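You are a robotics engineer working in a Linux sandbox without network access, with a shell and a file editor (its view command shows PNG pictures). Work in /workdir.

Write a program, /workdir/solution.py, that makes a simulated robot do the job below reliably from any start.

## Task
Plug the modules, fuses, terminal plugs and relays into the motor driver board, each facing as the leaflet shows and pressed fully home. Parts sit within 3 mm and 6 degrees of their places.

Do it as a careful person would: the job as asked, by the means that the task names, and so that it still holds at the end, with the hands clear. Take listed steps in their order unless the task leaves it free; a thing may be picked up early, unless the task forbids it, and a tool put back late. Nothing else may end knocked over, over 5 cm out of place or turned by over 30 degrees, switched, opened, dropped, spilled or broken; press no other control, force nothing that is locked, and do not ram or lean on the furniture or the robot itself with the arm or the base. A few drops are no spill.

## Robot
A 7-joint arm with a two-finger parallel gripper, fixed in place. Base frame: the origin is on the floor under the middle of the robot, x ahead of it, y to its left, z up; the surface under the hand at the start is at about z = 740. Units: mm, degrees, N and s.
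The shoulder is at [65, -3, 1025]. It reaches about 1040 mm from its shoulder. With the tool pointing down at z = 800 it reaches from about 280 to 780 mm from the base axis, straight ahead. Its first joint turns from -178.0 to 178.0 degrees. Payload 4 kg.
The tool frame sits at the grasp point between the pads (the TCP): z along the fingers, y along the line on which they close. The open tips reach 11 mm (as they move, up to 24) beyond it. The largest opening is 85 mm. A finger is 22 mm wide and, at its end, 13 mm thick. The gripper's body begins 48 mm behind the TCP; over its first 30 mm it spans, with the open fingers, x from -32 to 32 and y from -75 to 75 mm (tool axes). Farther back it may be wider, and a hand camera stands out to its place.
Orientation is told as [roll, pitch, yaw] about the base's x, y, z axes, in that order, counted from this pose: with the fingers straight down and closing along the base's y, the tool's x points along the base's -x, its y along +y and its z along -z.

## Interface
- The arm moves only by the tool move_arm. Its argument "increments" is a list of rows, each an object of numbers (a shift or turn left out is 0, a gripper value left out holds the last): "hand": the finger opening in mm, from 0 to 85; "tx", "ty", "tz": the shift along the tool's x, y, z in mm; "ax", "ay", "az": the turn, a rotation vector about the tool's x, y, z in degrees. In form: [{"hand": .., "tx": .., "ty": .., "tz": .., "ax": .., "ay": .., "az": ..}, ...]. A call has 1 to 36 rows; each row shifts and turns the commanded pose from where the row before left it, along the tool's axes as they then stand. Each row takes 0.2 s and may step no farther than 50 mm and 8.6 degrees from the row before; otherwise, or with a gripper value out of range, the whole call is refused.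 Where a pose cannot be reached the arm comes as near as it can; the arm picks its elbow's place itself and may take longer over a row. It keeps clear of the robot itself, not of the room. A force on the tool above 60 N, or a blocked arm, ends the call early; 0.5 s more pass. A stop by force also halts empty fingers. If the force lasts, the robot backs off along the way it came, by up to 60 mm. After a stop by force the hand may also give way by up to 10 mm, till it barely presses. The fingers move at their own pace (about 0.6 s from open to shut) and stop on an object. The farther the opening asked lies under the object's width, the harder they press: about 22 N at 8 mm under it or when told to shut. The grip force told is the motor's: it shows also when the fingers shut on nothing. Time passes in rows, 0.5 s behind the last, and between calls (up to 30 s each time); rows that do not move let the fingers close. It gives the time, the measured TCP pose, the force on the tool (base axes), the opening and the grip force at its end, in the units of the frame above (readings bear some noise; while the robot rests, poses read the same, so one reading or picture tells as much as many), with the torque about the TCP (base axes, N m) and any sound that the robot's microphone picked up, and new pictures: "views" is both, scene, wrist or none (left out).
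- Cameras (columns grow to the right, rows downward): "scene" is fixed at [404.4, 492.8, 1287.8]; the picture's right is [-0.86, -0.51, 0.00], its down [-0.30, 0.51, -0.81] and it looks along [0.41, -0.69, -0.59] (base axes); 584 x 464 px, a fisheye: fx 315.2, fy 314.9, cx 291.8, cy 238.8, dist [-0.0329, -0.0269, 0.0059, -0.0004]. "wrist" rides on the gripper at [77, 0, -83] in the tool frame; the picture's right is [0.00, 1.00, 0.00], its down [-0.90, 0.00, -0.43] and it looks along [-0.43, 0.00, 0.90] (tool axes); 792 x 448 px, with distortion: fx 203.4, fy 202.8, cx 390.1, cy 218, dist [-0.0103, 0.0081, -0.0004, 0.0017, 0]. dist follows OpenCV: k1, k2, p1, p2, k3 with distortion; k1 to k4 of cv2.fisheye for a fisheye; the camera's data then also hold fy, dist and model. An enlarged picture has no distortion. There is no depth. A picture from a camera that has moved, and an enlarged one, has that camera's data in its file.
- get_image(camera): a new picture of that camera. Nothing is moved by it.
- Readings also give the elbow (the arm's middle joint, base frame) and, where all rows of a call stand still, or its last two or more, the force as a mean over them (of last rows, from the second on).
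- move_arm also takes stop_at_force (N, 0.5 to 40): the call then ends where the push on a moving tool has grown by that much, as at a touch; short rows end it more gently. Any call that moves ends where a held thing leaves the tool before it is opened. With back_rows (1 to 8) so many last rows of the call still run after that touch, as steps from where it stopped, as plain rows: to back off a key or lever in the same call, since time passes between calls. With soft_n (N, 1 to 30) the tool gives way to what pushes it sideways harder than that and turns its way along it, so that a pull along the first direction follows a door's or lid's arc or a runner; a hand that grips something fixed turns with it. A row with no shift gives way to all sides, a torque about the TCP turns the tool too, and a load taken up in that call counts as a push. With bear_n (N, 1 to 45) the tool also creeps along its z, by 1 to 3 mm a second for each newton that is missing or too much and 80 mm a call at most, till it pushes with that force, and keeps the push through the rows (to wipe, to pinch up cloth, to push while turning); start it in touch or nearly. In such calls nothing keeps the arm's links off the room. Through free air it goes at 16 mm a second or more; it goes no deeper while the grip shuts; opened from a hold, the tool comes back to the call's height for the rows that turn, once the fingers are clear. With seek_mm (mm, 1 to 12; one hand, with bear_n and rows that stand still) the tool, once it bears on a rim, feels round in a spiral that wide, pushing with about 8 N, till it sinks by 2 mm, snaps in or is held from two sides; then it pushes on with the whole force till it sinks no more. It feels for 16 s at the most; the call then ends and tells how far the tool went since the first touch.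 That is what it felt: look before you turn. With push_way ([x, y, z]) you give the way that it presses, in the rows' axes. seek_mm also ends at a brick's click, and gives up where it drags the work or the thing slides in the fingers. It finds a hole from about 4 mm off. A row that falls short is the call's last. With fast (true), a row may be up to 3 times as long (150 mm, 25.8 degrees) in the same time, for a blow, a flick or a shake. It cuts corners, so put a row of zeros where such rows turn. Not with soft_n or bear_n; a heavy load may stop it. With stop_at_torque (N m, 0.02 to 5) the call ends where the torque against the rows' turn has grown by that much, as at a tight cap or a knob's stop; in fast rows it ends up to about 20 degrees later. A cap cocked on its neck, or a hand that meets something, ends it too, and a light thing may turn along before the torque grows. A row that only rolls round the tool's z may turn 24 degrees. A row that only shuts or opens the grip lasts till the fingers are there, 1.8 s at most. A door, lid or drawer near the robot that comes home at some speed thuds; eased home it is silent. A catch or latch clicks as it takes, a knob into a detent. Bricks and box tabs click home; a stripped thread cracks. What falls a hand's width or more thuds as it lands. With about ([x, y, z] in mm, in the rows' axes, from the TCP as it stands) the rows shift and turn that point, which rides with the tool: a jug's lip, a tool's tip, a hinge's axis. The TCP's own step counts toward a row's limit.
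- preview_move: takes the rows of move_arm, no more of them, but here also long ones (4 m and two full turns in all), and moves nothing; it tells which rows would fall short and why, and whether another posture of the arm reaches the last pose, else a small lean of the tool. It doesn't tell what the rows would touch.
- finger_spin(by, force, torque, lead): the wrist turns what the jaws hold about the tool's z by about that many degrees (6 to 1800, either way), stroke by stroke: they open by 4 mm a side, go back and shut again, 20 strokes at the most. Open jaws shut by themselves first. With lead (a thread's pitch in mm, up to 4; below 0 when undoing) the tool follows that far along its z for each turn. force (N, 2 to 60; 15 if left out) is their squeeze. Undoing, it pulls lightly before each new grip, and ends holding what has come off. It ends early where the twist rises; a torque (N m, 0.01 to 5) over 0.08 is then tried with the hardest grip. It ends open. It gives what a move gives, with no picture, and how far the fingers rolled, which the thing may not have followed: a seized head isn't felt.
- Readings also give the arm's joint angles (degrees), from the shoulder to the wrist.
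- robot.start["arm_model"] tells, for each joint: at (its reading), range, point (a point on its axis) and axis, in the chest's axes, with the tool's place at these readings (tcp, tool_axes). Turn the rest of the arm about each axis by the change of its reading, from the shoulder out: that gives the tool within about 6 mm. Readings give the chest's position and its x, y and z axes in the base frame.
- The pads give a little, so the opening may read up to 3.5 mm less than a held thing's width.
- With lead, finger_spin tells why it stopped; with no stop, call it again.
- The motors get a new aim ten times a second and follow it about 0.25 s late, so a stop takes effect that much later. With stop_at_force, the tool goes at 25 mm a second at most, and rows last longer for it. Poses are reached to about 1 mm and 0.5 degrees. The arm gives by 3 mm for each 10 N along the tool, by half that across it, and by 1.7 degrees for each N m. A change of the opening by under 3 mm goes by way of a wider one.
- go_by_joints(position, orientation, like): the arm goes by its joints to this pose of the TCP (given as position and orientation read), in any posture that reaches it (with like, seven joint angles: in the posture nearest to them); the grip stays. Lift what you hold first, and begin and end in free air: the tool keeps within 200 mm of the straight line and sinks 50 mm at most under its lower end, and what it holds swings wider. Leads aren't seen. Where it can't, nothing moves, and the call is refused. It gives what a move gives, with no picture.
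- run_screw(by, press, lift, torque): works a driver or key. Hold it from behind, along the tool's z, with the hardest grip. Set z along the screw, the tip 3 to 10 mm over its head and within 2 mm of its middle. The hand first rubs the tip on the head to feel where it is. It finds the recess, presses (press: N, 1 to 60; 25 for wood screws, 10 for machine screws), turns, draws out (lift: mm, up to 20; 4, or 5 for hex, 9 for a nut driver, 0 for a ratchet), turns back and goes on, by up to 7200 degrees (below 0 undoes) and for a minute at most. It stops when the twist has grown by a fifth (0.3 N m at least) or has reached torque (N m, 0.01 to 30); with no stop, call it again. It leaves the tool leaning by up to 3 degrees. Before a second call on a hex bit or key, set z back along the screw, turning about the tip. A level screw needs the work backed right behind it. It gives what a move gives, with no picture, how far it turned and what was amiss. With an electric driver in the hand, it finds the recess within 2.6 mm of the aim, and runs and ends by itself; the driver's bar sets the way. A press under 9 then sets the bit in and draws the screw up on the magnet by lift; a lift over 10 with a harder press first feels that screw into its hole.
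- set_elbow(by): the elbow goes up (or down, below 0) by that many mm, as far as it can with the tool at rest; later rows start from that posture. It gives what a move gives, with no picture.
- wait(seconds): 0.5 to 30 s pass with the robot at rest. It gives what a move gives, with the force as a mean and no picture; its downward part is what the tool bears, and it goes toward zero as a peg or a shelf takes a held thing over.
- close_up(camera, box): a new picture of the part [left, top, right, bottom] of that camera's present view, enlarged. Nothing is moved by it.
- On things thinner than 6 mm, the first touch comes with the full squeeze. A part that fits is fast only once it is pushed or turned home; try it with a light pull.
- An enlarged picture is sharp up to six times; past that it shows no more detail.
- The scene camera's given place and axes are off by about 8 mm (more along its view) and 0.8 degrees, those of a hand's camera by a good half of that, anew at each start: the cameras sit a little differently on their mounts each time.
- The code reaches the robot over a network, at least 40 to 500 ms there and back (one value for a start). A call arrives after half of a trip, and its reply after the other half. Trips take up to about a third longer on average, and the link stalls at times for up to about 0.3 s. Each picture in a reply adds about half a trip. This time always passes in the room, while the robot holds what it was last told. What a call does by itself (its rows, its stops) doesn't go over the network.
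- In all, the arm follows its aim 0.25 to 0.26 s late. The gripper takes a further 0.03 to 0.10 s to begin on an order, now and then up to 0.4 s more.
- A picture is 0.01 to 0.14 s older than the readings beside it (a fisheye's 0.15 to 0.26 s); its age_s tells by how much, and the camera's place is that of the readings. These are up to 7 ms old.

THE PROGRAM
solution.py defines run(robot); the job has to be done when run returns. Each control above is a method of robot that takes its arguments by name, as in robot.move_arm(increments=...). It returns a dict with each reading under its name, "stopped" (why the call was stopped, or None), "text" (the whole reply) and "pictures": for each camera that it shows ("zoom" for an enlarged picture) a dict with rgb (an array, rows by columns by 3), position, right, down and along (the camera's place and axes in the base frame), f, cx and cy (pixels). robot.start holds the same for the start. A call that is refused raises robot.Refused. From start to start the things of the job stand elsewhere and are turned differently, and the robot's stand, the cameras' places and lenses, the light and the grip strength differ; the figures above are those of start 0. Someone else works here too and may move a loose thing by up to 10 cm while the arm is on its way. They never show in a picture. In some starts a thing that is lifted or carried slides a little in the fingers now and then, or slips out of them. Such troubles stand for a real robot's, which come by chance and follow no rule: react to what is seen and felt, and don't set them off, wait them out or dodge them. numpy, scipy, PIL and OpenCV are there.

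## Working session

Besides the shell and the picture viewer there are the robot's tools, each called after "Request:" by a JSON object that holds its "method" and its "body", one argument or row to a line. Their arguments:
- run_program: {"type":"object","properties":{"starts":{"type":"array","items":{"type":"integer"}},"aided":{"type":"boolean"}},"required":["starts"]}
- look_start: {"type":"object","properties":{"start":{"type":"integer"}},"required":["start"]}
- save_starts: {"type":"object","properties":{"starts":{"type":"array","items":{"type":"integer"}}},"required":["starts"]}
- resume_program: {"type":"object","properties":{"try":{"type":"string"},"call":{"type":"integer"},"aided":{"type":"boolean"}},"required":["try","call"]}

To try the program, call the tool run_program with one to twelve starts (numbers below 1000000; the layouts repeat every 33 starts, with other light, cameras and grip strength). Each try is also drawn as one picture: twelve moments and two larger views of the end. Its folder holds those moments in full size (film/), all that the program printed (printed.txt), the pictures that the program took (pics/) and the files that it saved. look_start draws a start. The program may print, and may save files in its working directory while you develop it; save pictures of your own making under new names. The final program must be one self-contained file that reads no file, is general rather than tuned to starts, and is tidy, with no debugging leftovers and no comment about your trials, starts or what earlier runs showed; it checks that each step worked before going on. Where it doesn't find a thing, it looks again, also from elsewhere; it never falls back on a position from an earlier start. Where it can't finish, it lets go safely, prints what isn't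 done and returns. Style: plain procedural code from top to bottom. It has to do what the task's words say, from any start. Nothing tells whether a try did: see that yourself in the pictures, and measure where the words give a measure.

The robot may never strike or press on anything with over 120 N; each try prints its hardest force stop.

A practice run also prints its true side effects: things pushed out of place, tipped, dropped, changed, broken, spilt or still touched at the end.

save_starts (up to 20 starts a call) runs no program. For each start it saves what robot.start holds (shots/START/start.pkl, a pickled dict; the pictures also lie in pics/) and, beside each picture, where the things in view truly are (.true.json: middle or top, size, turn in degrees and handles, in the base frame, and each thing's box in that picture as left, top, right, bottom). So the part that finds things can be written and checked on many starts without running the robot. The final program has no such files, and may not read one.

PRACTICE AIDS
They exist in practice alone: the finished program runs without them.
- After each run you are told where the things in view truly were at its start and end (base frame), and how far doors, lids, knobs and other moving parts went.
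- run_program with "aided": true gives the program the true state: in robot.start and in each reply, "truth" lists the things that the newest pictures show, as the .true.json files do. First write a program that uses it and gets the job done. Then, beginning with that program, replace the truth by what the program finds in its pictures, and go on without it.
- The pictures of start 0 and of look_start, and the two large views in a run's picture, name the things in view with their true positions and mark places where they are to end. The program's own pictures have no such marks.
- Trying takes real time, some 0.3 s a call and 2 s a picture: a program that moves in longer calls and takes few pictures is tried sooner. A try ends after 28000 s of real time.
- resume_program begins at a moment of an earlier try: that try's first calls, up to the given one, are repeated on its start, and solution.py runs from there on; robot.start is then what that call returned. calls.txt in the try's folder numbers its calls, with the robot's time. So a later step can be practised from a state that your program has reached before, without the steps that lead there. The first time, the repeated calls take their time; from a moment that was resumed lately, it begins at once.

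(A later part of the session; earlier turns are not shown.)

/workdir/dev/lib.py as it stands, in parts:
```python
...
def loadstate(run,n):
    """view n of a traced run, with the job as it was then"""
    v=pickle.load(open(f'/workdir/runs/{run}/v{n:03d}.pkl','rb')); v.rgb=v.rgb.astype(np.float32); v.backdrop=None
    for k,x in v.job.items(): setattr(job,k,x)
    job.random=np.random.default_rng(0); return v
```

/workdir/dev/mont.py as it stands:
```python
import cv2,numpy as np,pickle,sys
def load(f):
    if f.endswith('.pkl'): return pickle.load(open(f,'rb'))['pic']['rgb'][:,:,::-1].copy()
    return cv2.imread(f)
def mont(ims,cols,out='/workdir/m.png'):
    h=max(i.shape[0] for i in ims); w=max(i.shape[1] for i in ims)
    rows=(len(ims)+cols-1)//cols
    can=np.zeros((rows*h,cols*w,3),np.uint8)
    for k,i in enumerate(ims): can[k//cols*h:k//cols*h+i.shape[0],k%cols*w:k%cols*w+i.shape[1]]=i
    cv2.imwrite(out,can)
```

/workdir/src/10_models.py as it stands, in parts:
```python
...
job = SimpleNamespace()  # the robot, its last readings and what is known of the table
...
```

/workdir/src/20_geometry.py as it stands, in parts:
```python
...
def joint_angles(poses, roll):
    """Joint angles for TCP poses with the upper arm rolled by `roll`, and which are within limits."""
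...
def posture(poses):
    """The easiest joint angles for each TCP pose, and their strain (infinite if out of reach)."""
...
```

```bash
cd /workdir; cut -c1-190 runs/016_start0/log.txt | grep -v "edge_to" | awk '/=== DRIVER 3/,/=== MOTOR 1/' | head -220
```

```text
 482.8  fit_part === DRIVER 3
 482.8   plan_grip -> #6 stepper driver [ 434.1 -172.1  749.7] tilt 99 yaw 80 cost 10.4 ASIDE w15 o24 lean 46/53
 488.8    shift_seen -> [-0.01 -0.36 -0.  ] v67 agree 0.99
 499.2    measure_grip -> stepper driver v68 agree 0.83 match 1.1 lead 38 r[-1. -0. -3.] t[-0.4 -0.4 -0. ] open 15.7 SLID
 506.1     note -> HEARD None STOPPED stopped in row 14: the held thing left the tool; the commanded pose is now the measured on F [0.1, -0.3, -0.6] open 5.2
 506.1    travel SETBACK it slipped out of the fingers
 506.1   get_free 
 506.1   search_for ('stepper driver', array([ 424.34, -171.74,  836.19]))
 512.9      search_pose -> stepper driver [ 465.2 -150.6  747.1] tilt 103 yaw -132 v[70, 71] agree 0.76 match 2.44 lead 270 merit 1030
 512.9     inspect -> FOUND stepper driver [ 465.2 -150.6  747.1] tilt 103 yaw -132 lead 270
 512.9    follow_up -> missing {'relay': 1}
 512.9   plan_grip -> #7 stepper driver [ 465.2 -150.6  747.1] tilt 103 yaw -132 cost 15.3 ASIDE w20 o29 lean 2/105
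 521.6    shift_seen -> [-0.05  0.2   0.  ] v72 agree 0.88
 531.2    measure_grip -> stepper driver v73 agree 0.87 match 2.1 lead 61 r[-1. -0.  1.] t[ 0.2  0.7 -2.8] open 20.3 SLID
 540.2    measure_grip -> stepper driver v74 agree 0.87 match 1.9 lead 60 r[-0.  0. -0.] t[ 0.4 -0.3 -0. ] open 20.3 
 551.6   put_aside -> stepper driver [ 436.  -169.7  747.8] tilt 103 yaw 180
 557.6    search_pose -> stepper driver [ 436.1 -170.   747. ] tilt 103 yaw 180 v[75, 76] agree 0.86 match 2.54 lead 258 merit 1064
 557.6   inspect -> FOUND stepper driver [ 436.1 -170.   747. ] tilt 103 yaw 180 lead 258
 557.6   plan_grip -> #8 stepper driver [ 436.1 -170.   747. ] tilt 103 yaw 180 cost 8.4  w12 o20 lean 66/38
 567.0    shift_seen -> [-0.03 -0.33 -0.  ] v77 agree 0.79
 576.9    measure_grip -> stepper driver v78 agree 0.82 match 2.3 lead 42 r[-2.  0. -2.] t[ 0.3 -0.2 -0.4] open 11.7 SLID
 586.0    measure_grip -> stepper driver v79 agree 0.87 match 0.9 lead 43 r[-0.  0. -1.] t[ 1.3 -0.3  1.7] open 11.7 SLID
 597.4    push_in -> True snap True off [ 0.7 -0.3 -0.2] | 5.8:2 4.7:7 3.9:9 2.4:10 -0.2:8
 602.2   looks_home -> ok stepper driver v[80] agree 0.78 match 2.3 lead 309 d [-0.2  0.2  0.3] ang 1.6
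 602.2  fit_part === FUSE 2 A
 602.2   plan_grip -> #9 grey fuse [467.8 240.1 742. ] tilt 87 yaw 35 cost 10.1  w19 o28 lean 49/37
 608.7    shift_seen -> [ 0.11 -0.17  0.  ] v81 agree 0.62
 620.1    measure_grip -> grey fuse v82 agree 0.88 match 2.7 lead 70 r[ 2. 12. -1.] t[-0.4 -0.3  1.8] open 19.4 SLID
 633.0    measure_grip -> grey fuse v83 agree 0.65 match 0.3 lead 70 r[  2. -18.   1.] t[ 1.2 -0.1 -0.5] open 19.4 SLID
 647.0    push_in -> True snap True off [ 1.2  0.  -0.2] | 7.0:3 6.3:6 5.1:8 4.0:10 2.2:10 -0.2:9
 651.8   looks_home -> ok grey fuse v[84] agree 0.63 match 2.1 lead 70 d [ 0.4 -0.5  0.6] ang 1.2
 651.8  fit_part === FUSE 5 A
 651.8   plan_grip -> #10 brown fuse [455.3   4.7 742. ] tilt 87 yaw -87 cost 15.4 ASIDE w19 o28 lean 3/90
 659.6    shift_seen -> [0.03 0.11 0.  ] v85 agree 0.88
 670.2    measure_grip -> brown fuse v86 agree 0.80 match 2.2 lead 70 r[ 0. -1.  0.] t[-0.6  0.5 -0.7] open 18.8 
 676.5    measure_grip -> brown fuse v87 agree 0.70 match 2.0 lead 70 r[ 0. -1.  0.] t[-0.9  0.1 -0.8] open 18.8 
 688.6   put_aside -> brown fuse [415.4 141.5 742.1] tilt 87 yaw 0
 690.5    travel SETBACK there is no free way for the arm
 690.5    travel SETBACK there is no free way for the arm
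 696.5    search_pose -> brown fuse [415.1 141.7 741.6] tilt 87 yaw -179 v[88, 89] agree 0.80 match 2.75 lead 323 merit 893
 696.5    search_pose -> relay [413.1 139.3 756.6] tilt 6 yaw 57 v[88, 89] agree 0.07 match -1.62 lead 88 merit -1429
 696.5   inspect -> FOUND brown fuse [415.1 141.7 741.6] tilt 87 yaw -179 lead 323
 696.5   plan_grip -> #11 brown fuse [415.1 141.7 741.6] tilt 87 yaw -179 cost 10.7  w19 o28 lean 64/23
 696.5    travel SETBACK there is no free way for the arm
 696.5   get_free 
 708.1    travel SETBACK there is no free way for the arm
 713.4    search_pose -> brown fuse [415.  141.7 742. ] tilt 87 yaw -179 v[90, 91] agree 0.71 match 2.74 lead 303 merit 887
 713.4    search_pose -> relay [411.6 140.1 755.8] tilt 3 yaw 41 v[90, 91] agree 0.09 match -1.61 lead 10 merit -1384
 713.4   inspect -> FOUND brown fuse [415.  141.7 742. ] tilt 87 yaw -179 lead 303
 713.4   plan_grip -> #12 brown fuse [415.  141.7 742. ] tilt 87 yaw -179 cost 10.0  w19 o28 lean 49/37
 722.7    shift_seen -> [ 0.12 -0.33 -0.  ] v92 agree 0.91
 736.0    measure_grip -> brown fuse v93 agree 0.95 match 1.9 lead 70 r[-2.  3.  1.] t[-0.4 -0.1  0.1] open 19.1 SLID
 742.9    measure_grip -> brown fuse v94 agree 0.87 match 2.3 lead 70 r[-0.  1.  0.] t[-0.7  0.1 -0.5] open 19.1 
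 755.3    push_in -> True snap True off [-1.4  1.4  1.9] | 7.1:2 6.0:5 4.9:7 1.9:6
 760.1   looks_home -> ok brown fuse v[95] agree 0.83 match 2.7 lead 70 d [-0.6  0.4  0. ] ang 0.5
 760.1  fit_part === FUSE 10 A
 760.1   plan_grip -> #13 red fuse [673.  366.9 746. ] tilt 87 yaw 179 cost 18.8 ASIDE w19 o28 lean 34/52
 766.0    shift_seen -> [-0.11 -0.24 -0.  ] v96 agree 0.90
 779.4    measure_grip -> red fuse v97 agree 0.79 match 1.9 lead 70 r[-0.  3. -0.] t[-0.7 -0.  -0.3] open 18.8 
 779.4    travel SETBACK there is no free way for the arm
 779.4    travel SETBACK there is no free way for the arm
 786.6    measure_grip -> red fuse v98 agree 0.79 match 2.3 lead 70 r[ 0.  3. -0.] t[-0.9 -0.  -0.5] open 18.8 
 798.1   put_aside -> red fuse [432.  360.7 742.1] tilt 87 yaw -160
 799.9    travel SETBACK there is no free way for the arm
 806.4    search_pose -> red fuse [431.4 361.3 741.6] tilt 84 yaw 20 v[99, 100] agree 0.80 match 2.79 lead 301 merit 929
 806.4   inspect -> FOUND red fuse [431.4 361.3 741.6] tilt 84 yaw 20 lead 301
 806.4   plan_grip -> #14 red fuse [431.4 361.3 741.6] tilt 84 yaw 20 cost 9.9  w19 o28 lean 62/22
 806.4    travel SETBACK there is no free way for the arm
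 806.4   get_free 
 806.4    travel SETBACK there is no free way for the arm
 814.3    travel SETBACK there is no free way for the arm
 814.3    travel SETBACK there is no free way for the arm
 814.3    travel SETBACK there is no free way for the arm
 820.5    search_pose -> red fuse [431.4 361.4 742. ] tilt 87 yaw -160 v[101, 102] agree 0.65 match 2.86 lead 234 merit 934
 820.5   inspect -> FOUND red fuse [431.4 361.4 742. ] tilt 87 yaw -160 lead 234
 820.5   plan_grip -> #15 red fuse [431.4 361.4 742. ] tilt 87 yaw -160 cost 11.2  w19 o28 lean 49/37
 828.4    shift_seen -> [ 0.18 -0.58 -0.  ] v103 agree 0.91
 839.0    measure_grip -> red fuse v104 agree 0.71 match 2.0 lead 70 r[ 0.  1. -0.] t[-0.7  0.1 -0.6] open 19.2 
 850.2    measure_grip -> red fuse v105 agree 0.95 match 2.4 lead 70 r[4. 9. 1.] t[-0.2  0.2 -0.3] open 19.2 SLID
 874.9    push_in -> True snap False off [-3.3 -8.6 -5.5] | 9.1:1 7.9:2 7.3:6 6.8:8 5.8:11 4.0:13 -5.2:3 -5.3:9 -5.4:11 -5.5:14 -5.7:20 -5.5:25
 875.9    measure_grip -> red fuse v106 agree 0.92 match 2.4 lead 70 r[ -2. -25.  -2.] t[-2.8  0.5 -2.3] open 18.9 SLID
 880.6    measure_grip -> red fuse v107 agree 0.93 match 2.4 lead 70 r[-0.  0. -0.] t[-0.1 -0.2 -0.1] open 18.9 
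 880.6   plug_in -> FALSE
 880.6    travel SETBACK there is no free way for the arm
 880.6    travel SETBACK there is no free way for the arm
 880.6    travel SETBACK there is no free way for the arm
 880.6    travel SETBACK there is no free way for the arm
 880.6    travel SETBACK there is no free way for the arm
 880.6    travel SETBACK there is no free way for the arm
 880.6    travel SETBACK there is no free way for the arm
 880.6    travel SETBACK there is no free way for the arm
 880.6    travel SETBACK there is no free way for the arm
 880.6    travel SETBACK there is no free way for the arm
 880.6    travel SETBACK there is no free way for the arm
 880.6    travel SETBACK there is no free way for the arm
 880.6    travel SETBACK there is no free way for the arm
 880.6    travel SETBACK there is no free way for the arm
 880.6   put_aside SETBACK there is no place to set it down
 880.6   get_free 
 895.7    travel SETBACK there is no free way for the arm
 895.7    travel SETBACK there is no free way for the arm
 895.7    travel SETBACK there is no free way for the arm
 895.7    travel SETBACK there is no free way for the arm
 895.7    travel SETBACK there is no free way for the arm
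 895.7    travel SETBACK there is no free way for the arm
 895.7    travel SETBACK there is no free way for the arm
 895.7    travel SETBACK there is no free way for the arm
 895.7   inspect -> NOTHING at [554. -59. 773.]
 895.7   search_for ('red fuse', array([554.1 , -58.64, 773.25]))
 895.7    travel SETBACK there is no free way for the arm
 895.7    travel SETBACK there is no free way for the arm
 895.7    travel SETBACK there is no free way for the arm
 895.7    travel SETBACK there is no free way for the arm
 895.7    travel SETBACK there is no free way for the arm
 895.7    travel SETBACK there is no free way for the arm
 895.7    travel SETBACK there is no free way for the arm
 895.7    travel SETBACK there is no free way for the arm
 895.7    travel SETBACK there is no free way for the arm
 895.7    travel SETBACK there is no free way for the arm
 895.7    travel SETBACK there is no free way for the arm
 895.7    travel SETBACK there is no free way for the arm
 895.7    travel SETBACK there is no free way for the arm
 895.7    travel SETBACK there is no free way for the arm
 895.7    travel SETBACK there is no free way for the arm
 895.7    travel SETBACK there is no free way for the arm
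 895.7    travel SETBACK there is no free way for the arm
 895.7    travel SETBACK there is no free way for the arm
 895.7    travel SETBACK there is no free way for the arm
 895.7    travel SETBACK there is no free way for the arm
 895.7    travel SETBACK there is no free way for the arm
 895.7    travel SETBACK there is no free way for the arm
 895.7    travel SETBACK there is no free way for the arm
 895.7    travel SETBACK there is no free way for the arm
 895.7     travel SETBACK there is no free way for the arm
 895.7     travel SETBACK there is no free way for the arm
 895.7     travel SETBACK there is no free way for the arm
 895.7     travel SETBACK there is no free way for the arm
 895.7     travel SETBACK there is no free way for the arm
 895.7     travel SETBACK there is no free way for the arm
 895.7     travel SETBACK there is no free way for the arm
 895.7     travel SETBACK there is no free way for the arm
 895.7    inspect -> NOTHING at [554. -59. 761.]
 895.7    survey (1,)
 936.9      travel SETBACK there is no free way for the arm
 942.1      travel SETBACK there is no free way for the arm
 942.1      travel SETBACK there is no free way for the arm
 942.1      travel SETBACK there is no free way for the arm
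 942.1      travel SETBACK there is no free way for the arm
 950.9      search_pose -> display module [391.3  62.6 756.2] tilt 165 yaw -40 v[115, 116] agree 0.19 match 0.06 lead 7 merit 149
 950.9      search_pose -> grey fuse [399.7  54.  757.6] tilt 56 yaw 56 v[115, 116] agree 0.39 match 1.06 lead 4 merit 272
 950.9      search_pose -> brown fuse [382.4  62.  737. ] tilt 108 yaw 41 v[115, 116] agree 0.32 match 2.00 lead 22 merit 616
 950.9      search_pose -> relay [390.6  65.2 750.6] tilt 90 yaw -85 v[115, 116] agree 0.71 match 2.00 lead 498 merit 2995
 950.9     inspect -> FOUND relay [390.6  65.2 750.6] tilt 90 yaw -85 lead 498
 966.8      travel SETBACK there is no free way for the arm
 972.0      search_pose -> red fuse [549.6 -62.4 754.8] tilt 87 yaw -135 v[117, 118] agree 0.73 match 2.74 lead 215 merit 879
 972.0     inspect -> FOUND red fuse [549.6 -62.4 754.8] tilt 87 yaw -135 lead 215
 972.0    follow_up -> missing {}
 972.0   plan_grip -> #16 NONE red fuse [549.6 -62.4 754.8] tilt 87 yaw -135
 972.0   plan_pinch -> #17 red fuse [549.6 -62.4 754.8] tilt 87 yaw -135 cost 0.3 ASIDE w16 o20 lean 17/72
 979.1    shift_seen -> [ 0.01 -0.11  0.  ] v119 agree 0.82
 991.5   pick SETBACK the fingers didn't close on it as planned
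 991.5   get_free 
 993.8    travel SETBACK there is no free way for the arm
1000.4    search_pose -> red fuse [548.3 -59.3 755.6] tilt 87 yaw 29 v[120, 121] agree 0.69 match 2.81 lead 187 merit 836
1000.4   inspect -> FOUND red fuse [548.3 -59.3 755.6] tilt 87 yaw 29 lead 187
1000.4   plan_grip -> #18 NONE red fuse [548.3 -59.3 755.6] tilt 87 yaw 29
1000.4   plan_pinch -> #19 red fuse [548.3 -59.3 755.6] tilt 87 yaw 29 cost -0.8 ASIDE w15 o19 lean 17/70
1013.4    shift_seen -> [ 0.14 -0.01  0.  ] v122 agree 0.80
1022.6    note -> HEARD None STOPPED stopped in row 3: the held thing left the tool; the commanded pose is now the measured one F [-0.3, -0.6, 0.1] open 6.0
1024.1   pick SETBACK the fingers didn't close on it as planned
1024.1   get_free 
1029.0    travel SETBACK there is no free way for the arm
1034.6    search_pose -> red fuse [546.7 -57.7 755. ] tilt 86 yaw 16 v[123, 124] agree 0.89 match 2.62 lead 257 merit 885
1034.6   inspect -> FOUND red fuse [546.7 -57.7 755. ] tilt 86 yaw 16 lead 257
1034.6   plan_grip -> #20 NONE red fuse [546.7 -57.7 755. ] tilt 86 yaw 16
1034.6   plan_pinch -> #21 red fuse [546.7 -57.7 755. ] tilt 86 yaw 16 cost -1.2 ASIDE w15 o19 lean 14/72
1042.2    shift_seen -> [-0.07 -0.01  0.  ] v125 agree 0.83
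1057.3    measure_grip -> red fuse v126 agree 0.19 match 0.2 lead 70 r[-0. -0.  0.] t[0.1 0.  0. ] open 5.5 
1057.3    travel SETBACK there is no free way for the arm
1064.5     note -> HEARD None STOPPED stopped in row 5: the held thing left the tool; the commanded pose is now the measured one F [-0.8, -4.2, 0.7] open 4.9
1064.5    travel SETBACK it slipped out of the fingers
1064.5   get_free 
1064.5   search_for ('red fuse', array([ 523.91, -114.21,  807.02]))
1068.9      travel SETBACK there is no free way for the arm
1074.1      search_pose -> red fuse [517.2 -90.5 742. ] tilt 87 yaw 8 v[128, 129] agree 0.64 match 2.70 lead 267 merit 877
1074.1     inspect -> FOUND red fuse [517.2 -90.5 742. ] tilt 87 yaw 8 lead 267
1074.1    follow_up -> missing {}
1074.1   plan_grip -> #22 red fuse [517.2 -90.5 742. ] tilt 87 yaw 8 cost 10.5  w19 o28 lean 57/30
1074.1    travel SETBACK there is no free way for the arm
1074.1   get_free 
1081.8    travel SETBACK there is no free way for the arm
1081.8    travel SETBACK there is no free way for the arm
1081.8    travel SETBACK there is no free way for the arm
1089.8    search_pose -> red fuse [517.1 -90.6 742.1] tilt 87 yaw 8 v[130, 131] agree 0.72 match 2.67 lead 262 merit 852
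1089.8   inspect -> FOUND red fuse [517.1 -90.6 742.1] tilt 87 yaw 8 lead 262
1089.8   plan_grip -> #23 red fuse [517.1 -90.6 742.1] tilt 87 yaw 8 cost 13.5  w19 o28 lean 57/30
1089.8    travel SETBACK there is no free way for the arm
1089.8   get_free 
1102.6    search_pose -> red fuse [517.1 -90.7 743. ] tilt 95 yaw 8 v[132, 133] agree 0.83 match 2.73 lead 276 merit 877
1102.6   inspect -> FOUND red fuse [517.1 -90.7 743. ] tilt 95 yaw 8 lead 276
1102.6   survey (1,)
1122.6     travel SETBACK there is no free way for the arm
1131.3     search_pose -> display module [394.9  66.9 746.3] tilt 95 yaw 105 v[141, 142] agree 0.15 match -0.05 lead 2 merit 32
1131.3     search_pose -> grey fuse [398.1  57.7 760.7] tilt 131 yaw 21 v[141, 142] agree 0.34 match 1.16 lead 2 merit 291
1131.3     search_pose -> brown fuse [393.9  68.6 741.2] tilt 80 yaw -143 v[141, 142] agree 0.22 match 2.31 lead 5 merit 713
1131.3     search_pose -> relay [390.7  65.2 750.6] tilt 90 yaw -52 v[141, 142] agree 0.74 match 1.91 lead 153 merit 3027
1131.3    inspect -> FOUND relay [390.7  65.2 750.6] tilt 90 yaw -52 lead 153
1144.5     travel SETBACK there is no free way for the arm
1149.6     search_pose -> red fuse [517.1 -90.6 742.1] tilt 87 yaw -172 v[143, 144] agree 0.62 match 2.69 lead 267 merit 873
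1149.6    inspect -> FOUND red fuse [517.1 -90.6 742.1] tilt 87 yaw -172 lead 267
1149.6     travel SETBACK there is no free way for the arm
1149.6     travel SETBACK there is no free way for the arm
1149.6     travel SETBACK there is no free way for the arm
1149.6     travel SETBACK there is no free way for the arm
1149.6     travel SETBACK there is no free way for the arm
1149.6     travel SETBACK there is no free way for the arm
1149.6     travel SETBACK there is no free way for the arm
1149.6     travel SETBACK there is no free way for the arm
1149.6    inspect -> NOTHING at [571. -76. 749.]
1149.6     travel SETBACK there is no free way for the arm
```

```bash
cd /workdir; cut -c1-190 runs/016_start0/log.txt | grep -v "edge_to\|no free way" | awk '1;/=== DRIVER 3/{exit}' | grep -v "search_pose" | head -70; cut -c1-190 runs/016_start0/log.txt | grep -v "edge_to\|no free way\|search_pose" | awk '$1>1149' | head -90
```

```text
   0.0   survey (0,)
  41.8   calibrate -> [0.99 1.   1.   1.   1.   1.  ] board [614.65  74.25 752.91]
  60.0   calibrate -> [0.99 1.   1.   1.   1.   1.  ] board [614.6   74.27 753.48]
  60.0  set_up -> table 739.88 leaflet [783.02 172.24 739.31]
  66.7   inspect -> FOUND display module [460.8 -82.  748.5] tilt 0 yaw -29 lead 777
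  80.7   inspect -> FOUND wide plug [568.7 -76.1 754. ] tilt 0 yaw -158 lead 250
  90.0   inspect -> FOUND brown fuse [455.3   4.7 742. ] tilt 87 yaw -87 lead 338
 100.3   inspect -> FOUND stepper driver [441.4 102.4 751.1] tilt 0 yaw -149 lead 210
 108.5   inspect -> NOTHING at [409. 153. 749.]
 113.5   inspect -> FOUND grey fuse [467.8 240.1 742. ] tilt 87 yaw 35 lead 191
 127.0   inspect -> FOUND wide plug [535.3 282.6 750.9] tilt 90 yaw 142 lead 235
 137.7   inspect -> FOUND red fuse [673.  366.9 746. ] tilt 87 yaw 179 lead 169
 149.6   inspect -> FOUND processor module [726.7 255.7 746.8] tilt 0 yaw -156 lead 462
 169.3   inspect -> FOUND stepper driver [743.1 450.2 750.4] tilt 0 yaw 33 lead 268
 178.1   inspect -> FOUND narrow plug [702.4 471.2 749.5] tilt 1 yaw 20 lead 143
 189.6   inspect -> FOUND relay [622.2 498.6 760.3] tilt 0 yaw 155 lead 965
 201.5   inspect -> FOUND stepper driver [698.4 -95.9 749.7] tilt 99 yaw 89 lead 155
 210.4   inspect -> FOUND wide plug [ 714.8 -222.8  750. ] tilt 0 yaw 177 lead 299
 220.9   inspect -> FOUND relay [ 774.1 -301.5  760.4] tilt 0 yaw 145 lead 1010
 220.9  follow_up -> missing {'relay': 1}
 220.9  fit_part === PROCESSOR
 220.9   plan_grip -> #1 processor module [726.7 255.7 746.8] tilt 0 yaw -156 cost 3.4  w18 o27 lean 7/7
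 235.0    shift_seen -> [ 0.05 -0.1   0.  ] v44 agree 0.79
 245.8    measure_grip -> processor module v45 agree 0.79 match 1.3 lead 331 r[ 0. -1. -0.] t[-0.5  0.5 -0.7] open 17.9 
 252.4    measure_grip -> processor module v46 agree 0.81 match 1.5 lead 471 r[ 0. -1. -0.] t[-0.6 -0.4 -0.9] open 17.9 
 270.8    push_in -> True snap False off [ 0.1 -0.6  0. ] | 5.7:4 4.8:8 4.6:9 3.6:12 2.5:15 1.9:17 0.8:20 0.0:24
 271.8    measure_grip -> processor module v47 agree 0.77 match 1.5 lead 520 r[2. 2. 0.] t[-1.8 -0.3 -1.3] open 17.9 SLID
 303.3    press_home -> True processor module snap True | 2.6:7 2.3:12 0.3:15
 303.3   make_sure -> True
 303.3  fit_part === DISPLAY
 303.3   plan_grip -> #2 display module [460.8 -82.  748.5] tilt 0 yaw -29 cost 1.8  w19 o28 lean 0/0
 310.2    shift_seen -> [-0.19  0.12  0.  ] v50 agree 0.96
 321.0    measure_grip -> display module v51 agree 0.89 match 2.4 lead 323 r[ 0. -0.  0.] t[ 0.2  0.6 -0.3] open 18.9 
 330.0    measure_grip -> display module v52 agree 0.81 match 1.4 lead 566 r[-0. -0.  0.] t[ 0.1  0.2 -0.5] open 18.9 
 345.0    push_in -> True snap True off [-0.   0.4 -0.3] | 5.4:1 4.5:4 4.4:6 2.5:8 -0.3:6
 349.6   looks_home -> ok display module v[53] agree 0.93 match 1.2 lead 705 d [ 0.2 -0.3  0. ] ang 0.7
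 349.6  fit_part === DRIVER 1
 349.6   plan_grip -> #3 stepper driver [698.4 -95.9 749.7] tilt 99 yaw 89 cost 12.2 ASIDE w15 o24 lean 46/52
 359.1    shift_seen -> [ 0.01 -0.15  0.  ] v54 agree 1.00
 369.7    measure_grip -> stepper driver v55 agree 0.85 match 1.2 lead 14 r[ 0.  0. -0.] t[-0.2  0.2 -0.2] open 15.5 
 379.4    measure_grip -> stepper driver v56 agree 0.90 match 1.3 lead 3 r[ 0.  1. -0.] t[-0.4 -0.1 -0.2] open 15.5 
 391.3   put_aside -> stepper driver [ 434.2 -172.3  750. ] tilt 99 yaw 79
 395.9   inspect -> FOUND stepper driver [ 434.1 -172.1  749.7] tilt 99 yaw 80 lead 129
 395.9   plan_grip -> #4 stepper driver [441.4 102.4 751.1] tilt 0 yaw -149 cost 2.4  w12 o20 lean 0/0
 406.8    shift_seen -> [-0.12  0.31  0.  ] v59 agree 0.90
 417.2    measure_grip -> stepper driver v60 agree 0.94 match 1.8 lead 3 r[ 0. -0. -0.] t[0.2 0.6 0.2] open 11.6 
 423.8    measure_grip -> stepper driver v61 agree 0.97 match 1.1 lead 7 r[ 0. -0.  0.] t[-0.5  0.9 -0.2] open 11.6 
 436.8    push_in -> True snap True off [ 0.7 -0.1  0.3] | 6.4:2 5.6:7 4.7:8 3.6:11 0.3:12
 442.4   looks_home -> ok stepper driver v[62] agree 0.88 match 1.7 lead 167 d [ 0.2 -0.3 -0.1] ang 0.4
 442.4  fit_part === DRIVER 2
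 442.4   plan_grip -> #5 stepper driver [743.1 450.2 750.4] tilt 0 yaw 33 cost 3.4  w10 o18 lean 22/23
 448.3    shift_seen -> [-0.08 -0.02  0.  ] v63 agree 0.91
 460.0    measure_grip -> stepper driver v64 agree 0.69 match 1.4 lead 84 r[ 0.  0. -0.] t[-0.2 -0.  -0.2] open 9.5 
 467.5    measure_grip -> stepper driver v65 agree 0.98 match 1.1 lead 96 r[ 0.  1. -0.] t[0.8 0.  0.5] open 9.5 
 478.0    push_in -> True snap True off [ 0.1  0.4 -0.7] | 4.9:4 4.5:6 4.4:7 3.0:10 -0.7:10
 482.8   looks_home -> ok stepper driver v[66] agree 0.79 match 2.6 lead 87 d [0.1 0.  0.2] ang 0.6
 482.8  fit_part === DRIVER 3
1149.6    inspect -> FOUND red fuse [517.1 -90.6 742.1] tilt 87 yaw -172 lead 267
1149.6    inspect -> NOTHING at [571. -76. 749.]
1173.7    inspect -> FOUND wide plug [ 714.6 -223.1  750. ] tilt 0 yaw 177 lead 170
1186.0    inspect -> NOTHING at [ 782. -308.  749.]
1206.4    inspect -> FOUND wide plug [535.3 282.3 750.8] tilt 90 yaw 142 lead 228
1223.1    inspect -> FOUND relay [622.2 498.6 760.8] tilt 0 yaw 155 lead 978
1234.7    inspect -> FOUND narrow plug [702.2 471.2 750. ] tilt 0 yaw 19 lead 173
1245.4    inspect -> NOTHING at [533. 308. 749.]
1245.4   follow_up -> missing {'wide plug': 1, 'relay': 1}
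1245.4   plan_grip -> #24 red fuse [517.1 -90.6 742.1] tilt 87 yaw -172 cost 8.3  w19 o28 lean 57/30
1251.6    shift_seen -> [ 0.08 -0.07  0.  ] v156 agree 0.79
1264.1    measure_grip -> red fuse v157 agree 0.84 match 1.9 lead 70 r[-3.  4.  2.] t[1.8 0.1 0. ] open 19.3 SLID
1272.7    measure_grip -> red fuse v158 agree 0.86 match 0.7 lead 70 r[-0. -0.  0.] t[0.7 1.  0.7] open 19.3 
1284.8    push_in -> True snap True off [ 0.6 -0.4  0.5] | 7.1:3 5.8:5 3.5:7 3.2:9 0.5:8
1289.4   looks_home -> ok red fuse v[159] agree 0.98 match 1.9 lead 70 d [ 0.2 -0.1 -0.2] ang 1.2
1289.4  fit_part === MOTOR 1
1289.4   plan_grip -> #25 wide plug [ 714.6 -223.1  750. ] tilt 0 yaw 177 cost 1.8  w14 o23 lean 0/0
1294.7    shift_seen -> [0.14 0.1  0.  ] v160 agree 0.92
1309.1    measure_grip -> wide plug v161 agree 0.90 match 1.4 lead 210 r[ 0. -0.  0.] t[0. 1. 0.] open 14.1 
1316.0    measure_grip -> wide plug v162 agree 0.91 match 0.5 lead 158 r[-1. -2.  0.] t[ 0.1 -0.1 -0.5] open 14.1 SLID
1330.7    push_in -> True snap True off [ 0.1 -0.2  0.2] | 6.8:1 5.6:4 5.4:7 4.3:9 3.8:10 0.2:8
1336.1   looks_home -> ok wide plug v[163] agree 0.95 match 0.8 lead 115 d [ 0.5 -0.4  0.5] ang 0.5
1336.1  fit_part === MOTOR 2
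1336.1   plan_grip -> #26 wide plug [535.3 282.3 750.8] tilt 90 yaw 142 cost 9.2  w20 o29 lean 45/45
1345.3    shift_seen -> [-0.34 -0.22 -0.  ] v164 agree 0.91
1356.0    measure_grip -> wide plug v165 agree 0.96 match 2.0 lead 101 r[-0.  0. -0.] t[-0.1 -0.3  0.1] open 20.4 
1363.9    measure_grip -> wide plug v166 agree 0.99 match 0.8 lead 132 r[3. 9. 2.] t[-1.   0.4  1.3] open 20.4 SLID
1377.4    push_in -> True snap True off [1.2 0.7 0.4] | 7.6:1 6.2:3 5.8:6 4.3:9 4.0:11 0.4:11
1382.0   looks_home -> DOUBT wide plug v[167] agree 0.62 match 0.2 lead nan d [ 1.2 -0.5  0.1] ang 0.9
1406.9    press_home -> True wide plug snap False | 1.1:5 0.2:11 0.1:17 -0.0:22 -0.2:28 -0.3:37
1406.9   make_sure -> True
1406.9  fit_part === MOTOR 3
1406.9   search_for ('wide plug',)
1406.9    survey (1,)
1432.0     inspect -> FOUND wide plug [569.  -77.4 754. ] tilt 0 yaw -158 lead 235
1446.0     inspect -> FOUND relay [ 774.3 -301.1  760.8] tilt 0 yaw 145 lead 1069
1446.0    follow_up -> missing {}
1446.0   plan_grip -> #27 wide plug [569.  -77.4 754. ] tilt 0 yaw -158 cost 1.9  w14 o23 lean 0/0
1459.2    shift_seen -> [-0.06 -0.03  0.  ] v181 agree 0.89
1470.8    measure_grip -> wide plug v182 agree 0.78 match 1.4 lead 171 r[0. 0. 0.] t[0.  0.6 0.2] open 14.1 
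1477.6    measure_grip -> wide plug v183 agree 0.63 match 0.5 lead 93 r[-0. -0.  0.] t[-0.4 -0.2 -0.2] open 14.1 
1491.0    push_in -> True snap True off [ 0.3 -0.2  0.7] | 7.6:2 6.8:5 5.2:9 4.4:11 0.7:9
1495.8   looks_home -> ok wide plug v[184] agree 0.94 match 0.8 lead 121 d [ 0.4 -0.1  0.3] ang 0.3
1495.8  fit_part === 12 V IN
1495.8   plan_grip -> #28 narrow plug [702.2 471.2 750. ] tilt 0 yaw 19 cost 3.6  w14 o23 lean 23/22
1502.7    shift_seen -> [-0.02 -0.06  0.  ] v185 agree 1.00
1513.5    measure_grip -> narrow plug v186 agree 1.00 match 2.0 lead 118 r[ 3. -1.  1.] t[-0.3  0.4  0.2] open 14.4 SLID
1521.1    measure_grip -> narrow plug v187 agree 0.96 match 0.3 lead 60 r[-0. -0.  0.] t[ 0.8 -0.5  0.6] open 14.4 
1533.0    push_in -> True snap True off [ 0.3  0.5 -0.1] | 7.6:1 5.9:3 4.3:7 3.3:10 -0.1:6
1537.8   looks_home -> ok narrow plug v[188] agree 0.97 match 0.8 lead 63 d [0.2 0.5 0.1] ang 0.6
1537.8  fit_part === RELAY 1
1537.8   plan_grip -> #29 relay [390.7  65.2 750.6] tilt 90 yaw -52 cost 4.6  w28 o37 lean 45/45
1549.5    shift_seen -> [-0.39  0.64 -0.  ] v189 agree 0.84
1560.1    measure_grip -> relay v190 agree 0.86 match 1.9 lead 1226 r[-0.  0. -0.] t[ 0.2 -0.3  0.3] open 27.9 
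1568.4    measure_grip -> relay v191 agree 0.81 match 2.1 lead 1104 r[ 0. -0. -0.] t[-0.2  0.   0.3] open 27.9 
1584.8    push_in -> True snap True off [ 0.1 -0.6  0.5] | 7.4:4 6.4:6 6.0:9 4.7:11 4.2:14 3.7:16 0.5:16
1589.4   looks_home -> ok relay v[192] agree 0.88 match 2.6 lead 1299 d [ 0.1 -0.1  0.2] ang 0.4
1589.4  fit_part === RELAY 2
1589.4   plan_grip -> #30 relay [622.2 498.6 760.8] tilt 0 yaw 155 cost 1.9  w22 o30 lean 15/15
1597.8    shift_seen -> [ 0.06  0.1  -0.  ] v193 agree 0.78
1608.2    measure_grip -> relay v194 agree 0.63 match 1.9 lead 455 r[ 0. -0. -0.] t[ 0.1 -0.   0.2] open 21.8 
1618.7    measure_grip -> relay v195 agree 0.72 match 1.2 lead 340 r[ 0. -0.  0.] t[-0.4  0.5 -0.1] open 21.8 
1634.4    push_in -> True snap True off [0.4 0.2 0.4] | 7.0:2 6.1:6 5.7:9 4.7:11 4.0:12 3.6:15 0.4:14
1639.5   looks_home -> ok relay v[196] agree 0.89 match 2.6 lead 720 d [ 0.5 -0.1  0.3] ang 0.4
1639.5  fit_part === RELAY 3
1639.5   plan_grip -> #31 relay [ 774.3 -301.1  760.8] tilt 0 yaw 145 cost 1.5  w28 o37 lean 15/15
1646.3    shift_seen -> [ 0.04 -0.19  0.  ] v197 agree 0.96
1657.8    measure_grip -> relay v198 agree 0.73 match 1.9 lead 798 r[2. 0. 1.] t[-0.1  0.1  0.7] open 28.3 SLID
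1667.9    measure_grip -> relay v199 agree 0.75 match 1.7 lead 946 r[-1.  0. -0.] t[-1.2 -0.5 -0.6] open 28.3 
1683.0    push_in -> True snap True off [-0.7 -0.7  0.4] | 6.3:3 5.4:5 4.5:8 4.1:11 3.2:15 0.4:11
1688.0   looks_home -> ok relay v[200] agree 0.84 match 2.2 lead 955 d [ 0.1 -0.2  0.4] ang 1.2
1688.0  review 
1708.2   looks_home -> ok processor module v[205, 203, 206] agree 0.96 match 2.4 lead 699 d [ 0.2  0.  -0.3] ang 1.2
1708.2   looks_home -> ok display module v[204, 203, 205] agree 0.92 match 1.9 lead 764 d [ 0.6 -0.3 -0.7] ang 1.6
1708.2   looks_home -> ok stepper driver v[202, 204, 201] agree 0.80 match 2.0 lead 181 d [ 0.1  0.3 -0.6] ang 0.6
1708.2   looks_home -> ok stepper driver v[202, 204, 203] agree 0.81 match 2.0 lead 190 d [ 0.1  0.  -0.4] ang 0.6
1708.2   looks_home -> ok stepper driver v[206, 201, 203] agree 0.79 match 2.6 lead 126 d [ 0.2 -0.3 -0.1] ang 1.6
1708.2   looks_home -> ok grey fuse v[205] agree 0.88 match 1.4 lead 70 d [ 0.7 -0.6  0.3] ang 0.8
1708.2   looks_home -> ok brown fuse v[205, 203, 204] agree 0.94 match 2.6 lead 70 d [0.1 0.  0.5] ang 0.3
1708.2   looks_home -> ok red fuse v[203, 206] agree 0.90 match 2.6 lead 70 d [ 0.  -0.2  0.2] ang 0.3
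1708.2   looks_home -> ok wide plug v[201, 204] agree 0.93 match 0.9 lead 241 d [ 0.1  0.1 -0.1] ang 0.3
1708.2   looks_home -> ok wide plug v[201, 202, 204] agree 0.89 match 0.9 lead 216 d [ 0.1  0.1 -0.4] ang 0.6
1708.2   looks_home -> ok wide plug v[202, 205, 204] agree 0.94 match 1.1 lead 215 d [ 0.2 -0.  -0.1] ang 0.6
1708.2   looks_home -> ok narrow plug v[206, 205, 203] agree 0.85 match 0.9 lead 77 d [ 0.3  0.  -0.2] ang 0.3
1708.2   looks_home -> ok relay v[202] agree 0.90 match 2.7 lead 1284 d [ 0.4  0.4 -0.2] ang 0.5
1708.2   looks_home -> ok relay v[202, 201] agree 0.91 match 2.6 lead 945 d [ 0.4 -0.  -0.3] ang 0.4
1708.2   looks_home -> ok relay v[206, 201, 203] agree 0.89 match 2.7 lead 1184 d [ 0.3 -0.1 -0.3] ang 1.4
1728.6  END cpu 449 pics 206 todo []
```

```bash
cd /workdir; ls runs/016_start0 | head -30; grep -n "preview" runs/016_start0/calls.txt | wc -l; grep -n "preview" runs/016_start0/calls.txt | awk -F' ' '{print}' | sed -n '300,304p' | cut -c1-600
```

```text
calls.txt
end.pkl
film
film.png
job.pkl
log.txt
pics
plan01.pkl
plan02.pkl
plan03.pkl
plan04.pkl
plan05.pkl
plan06.pkl
plan07.pkl
plan08.pkl
plan09.pkl
plan10.pkl
plan11.pkl
plan12.pkl
plan13.pkl
plan14.pkl
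plan15.pkl
plan16.pkl
plan17.pkl
plan18.pkl
plan19.pkl
plan20.pkl
plan21.pkl
plan22.pkl
plan23.pkl
1423
731:731 816.5 s preview_move
732:732 816.5 s preview_move
733:733 816.6 s preview_move
734:734 816.6 s preview_move
735:735 816.7 s preview_move
```

```bash
cd /workdir; cat > dev/q1.py <<'E'
from lib import *
for n in list(range(84,146)):
    v=loadstate('016_start0',n); j=np.array(job.reading['joint angles']); a,s=posture(job.tool[None]); b,_=joint_angles(job.tool[None],j[2])
    print(n,'%.0f'%job.reading['time'],j.round(0),a[0].round(0),s.round(1), job.tool[:3,3].round(0))
E
python3 dev/q1.py
```

```text
84 652 [ -20.   39.  -17.  108. -145.   -3.  -23.] [ 12.  41.  30. 109. -90.  26. -91.] [1.] [651. -45. 840.]
85 660 [ -41.   56.  -70.  111. -121.  -64.  127.] [  1.  32.   0. 113.   0.  38.   2.] [0.] [449.   6. 815.]
86 670 [ -41.   56.  -70.  110. -121.  -65.  128.] [  1.  33.   0. 112.   0.  39.   2.] [0.] [451.   4. 815.]
87 676 [ -21.   82. -100.  115. -102.  -98.  175.] [ 23.  31.   0. 117.   4.  34.  64.] [0.] [413. 137. 814.]
88 690 [ -40.   85. -109.  128. -102.  -91.  157.] [  5.  22.   0. 129. -25.  25.  84.] [0.] [394.  87. 836.]
89 696 [ -38.   87.  -96.   91. -130.  -91.  106.] [ -2.  45.   0.  92. -24.  74.  -3.] [0.] [432. 107. 844.]
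90 708 [ -39.   85. -110.  128. -101.  -91.  156.] [  6.  22.   0. 130. -25.  25.  84.] [0.] [392.  89. 836.]
91 713 [ -45.   88.  -98.  100. -127.  -83.   91.] [ -7.  41.   0. 102. -31.  66.  -7.] [0.] [422. 103. 844.]
92 723 [ -61.   91.  -87.  119. -121.  -49.   46.] [-17.  45.   0. 121. -62.  55. -17.] [0.] [416. 126. 814.]
93 736 [ -61.   92.  -87.  119. -120.  -49.   46.] [-17.  45.   0. 120. -62.  55. -17.] [0.] [416. 125. 813.]
94 743 [-53.  72. -77. 122. -62. -58.  99.] [  -8.   37.    0.  124. -157.   17.  165.] [0.9] [591. -42. 809.]
95 760 [-54.  67. -80. 122. -69. -57. 102.] [  14.   36.   30.  123. -116.   25.  119.] [1.] [589. -41. 839.]
96 766 [  -7.   86.  -89.   59. -116.  -64.   42.] [ 17.  60.   0.  60. -41.  55. -85.] [0.] [673. 359. 820.]
97 779 [  -7.   86.  -90.   60. -115.  -65.   41.] [ 17.  60.   0.  61. -41.  55. -85.] [0.] [672. 358. 820.]
98 787 [ -18.   86.  -90.   99. -114.  -58.   34.] [ 21.  45.   0. 101. -53.  48. -50.] [0.] [439. 348. 817.]
99 800 [-13.  70. -88. 114. -99. -56.  24.] [ 32.  31.   0. 115. -51.  26. -41.] [0.] [403. 343. 846.]
100 806 [  28.   69.  -74.   82. -105. -103.  156.] [61. 45.  0. 84. 25. 66.  7.] [0.] [401. 362. 847.]
101 814 [  -9.   76.  -93.  103. -103.  -78.  174.] [ 33.  34.   0. 105. -17.  36.  70.] [0.] [432. 305. 835.]
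102 820 [  44.   75.  -59.   44. -115. -117.  170.] [ 59.  65.   0.  45.  20. 101.   8.] [0.] [414. 396. 846.]
103 828 [ -22.   77.  -70.  100. -150.  -36.   69.] [ 15.  51.   0. 101. -65.  57. -34.] [0.] [438. 345. 814.]
104 839 [ -22.   77.  -70.  100. -151.  -36.   70.] [ 15.  51.   0. 101. -64.  57. -34.] [0.] [438. 346. 815.]
105 850 [ -11.   35.   -5.  135. -176.   26. -174.] [  15.   38.   30.  135. -143.   34.  146.] [1.5] [538. -38. 813.]
106 876 [ -17.   38.   -7.  130. -168.   20. -174.] [  10.   42.   30.  131. -129.   33.  140.] [1.1] [536. -56. 784.]
107 881 [ -24.   50.  -15.  145. -175.   63. -163.] [0. 0. 0. 0. 0. 0. 0.] [inf] [534. -49. 802.]
108 915 [ -12.   29.  -71.   94. -160.  -43. -166.] [ 34.  14.   0.  95. -30.  46.  54.] [0.] [ 441.  396. 1076.]
109 926 [ -28.   71. -123.   94.  -98.  -88.  153.] [ 10.  14.   0.  95. -30.  46.  54.] [0.] [ 573.  198. 1074.]
110 928 [ -51.   73. -126.   94.  -95.  -92.  153.] [-15.  14.   0.  96. -30.  45.  55.] [0.] [ 609.  -38. 1074.]
111 930 [ -73.   76. -130.   94.  -92.  -98.  152.] [-40.  14.   0.  95. -29.  46.  53.] [0.] [ 542. -266. 1077.]
112 932 [-101.   58. -132.  108. -124.  -99.  138.] [-50.  -6.   0. 109. -11.  63.  37.] [0.] [ 320. -227. 1082.]
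113 934 [ -59.   49. -126.  107. -131.  -88.  147.] [  2.  -7.   0. 108. -10.  64.  36.] [0.] [ 395.   61. 1088.]
114 937 [ -15.   42. -122.  106. -137.  -81.  156.] [ 52.  -7.   0. 107. -11.  65.  37.] [0.] [ 226.  300. 1091.]
115 942 [ -60.   68.  -90.  122. -125.  -66.  131.] [-12.  25.   0. 124. -25.  44.  39.] [0.] [362.  32. 844.]
116 951 [  -2.   75.  -93.  124. -107. -117.  175.] [ 45.  28.   0. 125.  44.  48.  35.] [0.] [378.  91. 856.]
117 967 [ -81.   93. -101.  125.  -91.  -60.   54.] [-37.  35.   0. 126. -81.  40.  28.] [0.] [491. -76. 840.]
118 972 [ -46.   76.  -96.   93. -105.  -98.  154.] [-8. 36.  0. 95.  2. 52. 30.] [0.] [524. -76. 855.]
119 979 [ -51.   86.  -99.   82. -109.  -96.  169.] [-18.  46.   0.  83. -14.  63.  49.] [0.] [547. -91. 825.]
120 997 [ -73.   88. -104.  127.  -86.  -77.  147.] [-28.  28.   0. 129. -77.  21. 123.] [0.2] [475. -96. 830.]
121 1000 [ -18.   74.  -81.   89.  -95. -117.  175.] [18. 44.  0. 91. 38. 66. 23.] [0.] [537. -25. 858.]
122 1013 [ -44.   61.  -57.   79. -145.  -72.   13.] [ -17.   47.    0.   81.  -12.   65. -131.] [0.] [549. -86. 826.]
123 1029 [ -64.   50.  -71.  118. -118.  -33.   35.] [-20.  27.   0. 119. -51.  27. -40.] [0.] [517. -48. 862.]
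124 1035 [ -37.   77.  -84.   57. -124. -109.  173.] [-14.  55.   0.  58.  -6.  92.  31.] [0.] [555. -91. 860.]
125 1042 [ -52.   77.  -88.   87. -116.  -85.  158.] [-17.  43.   0.  88. -14.  57.  37.] [0.] [541. -81. 825.]
126 1057 [ -51.   76.  -88.   88. -116.  -84.  156.] [-15.  42.   0.  90. -14.  56.  35.] [0.] [540. -68. 827.]
127 1066 [ -70.   68.  -97.  113. -108.  -76.  153.] [-23.  23.   0. 114. -14.  35.  52.] [0.] [ 470. -129.  880.]
128 1069 [-77.  71. -92. 125. -99. -58. 102.] [-29.  27.   0. 127. -55.  25.  51.] [0.] [452. -95. 837.]
129 1074 [ -20.   65.  -68.   95. -105. -104.  173.] [15. 42.  0. 96. 38. 64. 19.] [0.] [507. -56. 853.]
130 1082 [-77.  69. -88. 126. -99. -54. 102.] [-29.  28.   0. 127. -59.  24.  55.] [0.] [451. -94. 829.]
131 1090 [ -24.   73.  -82.  107.  -92. -113.  175.] [ 17.  38.   0. 108.  49.  53.  20.] [0.] [499. -59. 846.]
132 1098 [-75.  81. -99. 126. -94. -70.  99.] [-29.  27.   0. 127. -57.  24.  54.] [0.] [451. -94. 830.]
133 1103 [ -20.   66.  -69.   95. -103. -105.  172.] [16. 43.  0. 97. 39. 63. 18.] [0.] [508. -53. 845.]
134 1109 [ -10.   59. -109.   94. -110.  -72.  158.] [ 35.  14.   0.  95. -30.  45.  54.] [0.] [ 443.  398. 1075.]
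135 1111 [ -34.   61. -111.   94. -108.  -74.  158.] [ 10.  14.   0.  95. -29.  46.  54.] [0.] [ 575.  197. 1073.]
136 1113 [ -58.   64. -114.   94. -106.  -77.  156.] [-16.  14.   0.  96. -30.  45.  54.] [0.] [ 608.  -39. 1075.]
137 1116 [ -82.   66. -117.   94. -103.  -81.  155.] [-40.  14.   0.  95. -29.  46.  54.] [0.] [ 541. -265. 1075.]
138 1118 [-103.   56. -131.  108. -126.  -97.  139.] [-49.  -7.   0. 109. -11.  63.  36.] [0.] [ 318. -224. 1085.]
139 1120 [ -61.   47. -124.  106. -133.  -86.  150.] [  1.  -6.   0. 108. -11.  64.  37.] [0.] [ 399.   59. 1086.]
140 1123 [ -17.   41. -120.  107. -138.  -79.  158.] [ 51.  -6.   0. 108. -11.  63.  37.] [0.] [ 232.  300. 1084.]
141 1128 [ -60.   65.  -90.  123. -127.  -64.  133.] [-12.  24.   0. 124. -25.  44.  39.] [0.] [356.  30. 848.]
142 1131 [  -8.   77.  -83.   87. -119. -117.  175.] [26. 46.  0. 88. 16. 80. 41.] [0.] [420.  88. 852.]
143 1144 [ -78.   70.  -91.  126. -100.  -57.  101.] [-30.  26.   0. 127. -56.  25.  51.] [0.] [448. -96. 838.]
144 1150 [ -20.   66.  -69.   95. -104. -105.  172.] [15. 43.  0. 96. 38. 64. 19.] [0.] [509. -56. 851.]
145 1169 [-22.  67. -55.  75. -89. -89. 176.] [ 3. 54.  0. 76. 51. 57.  7.] [0.] [ 671. -176.  838.]
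```

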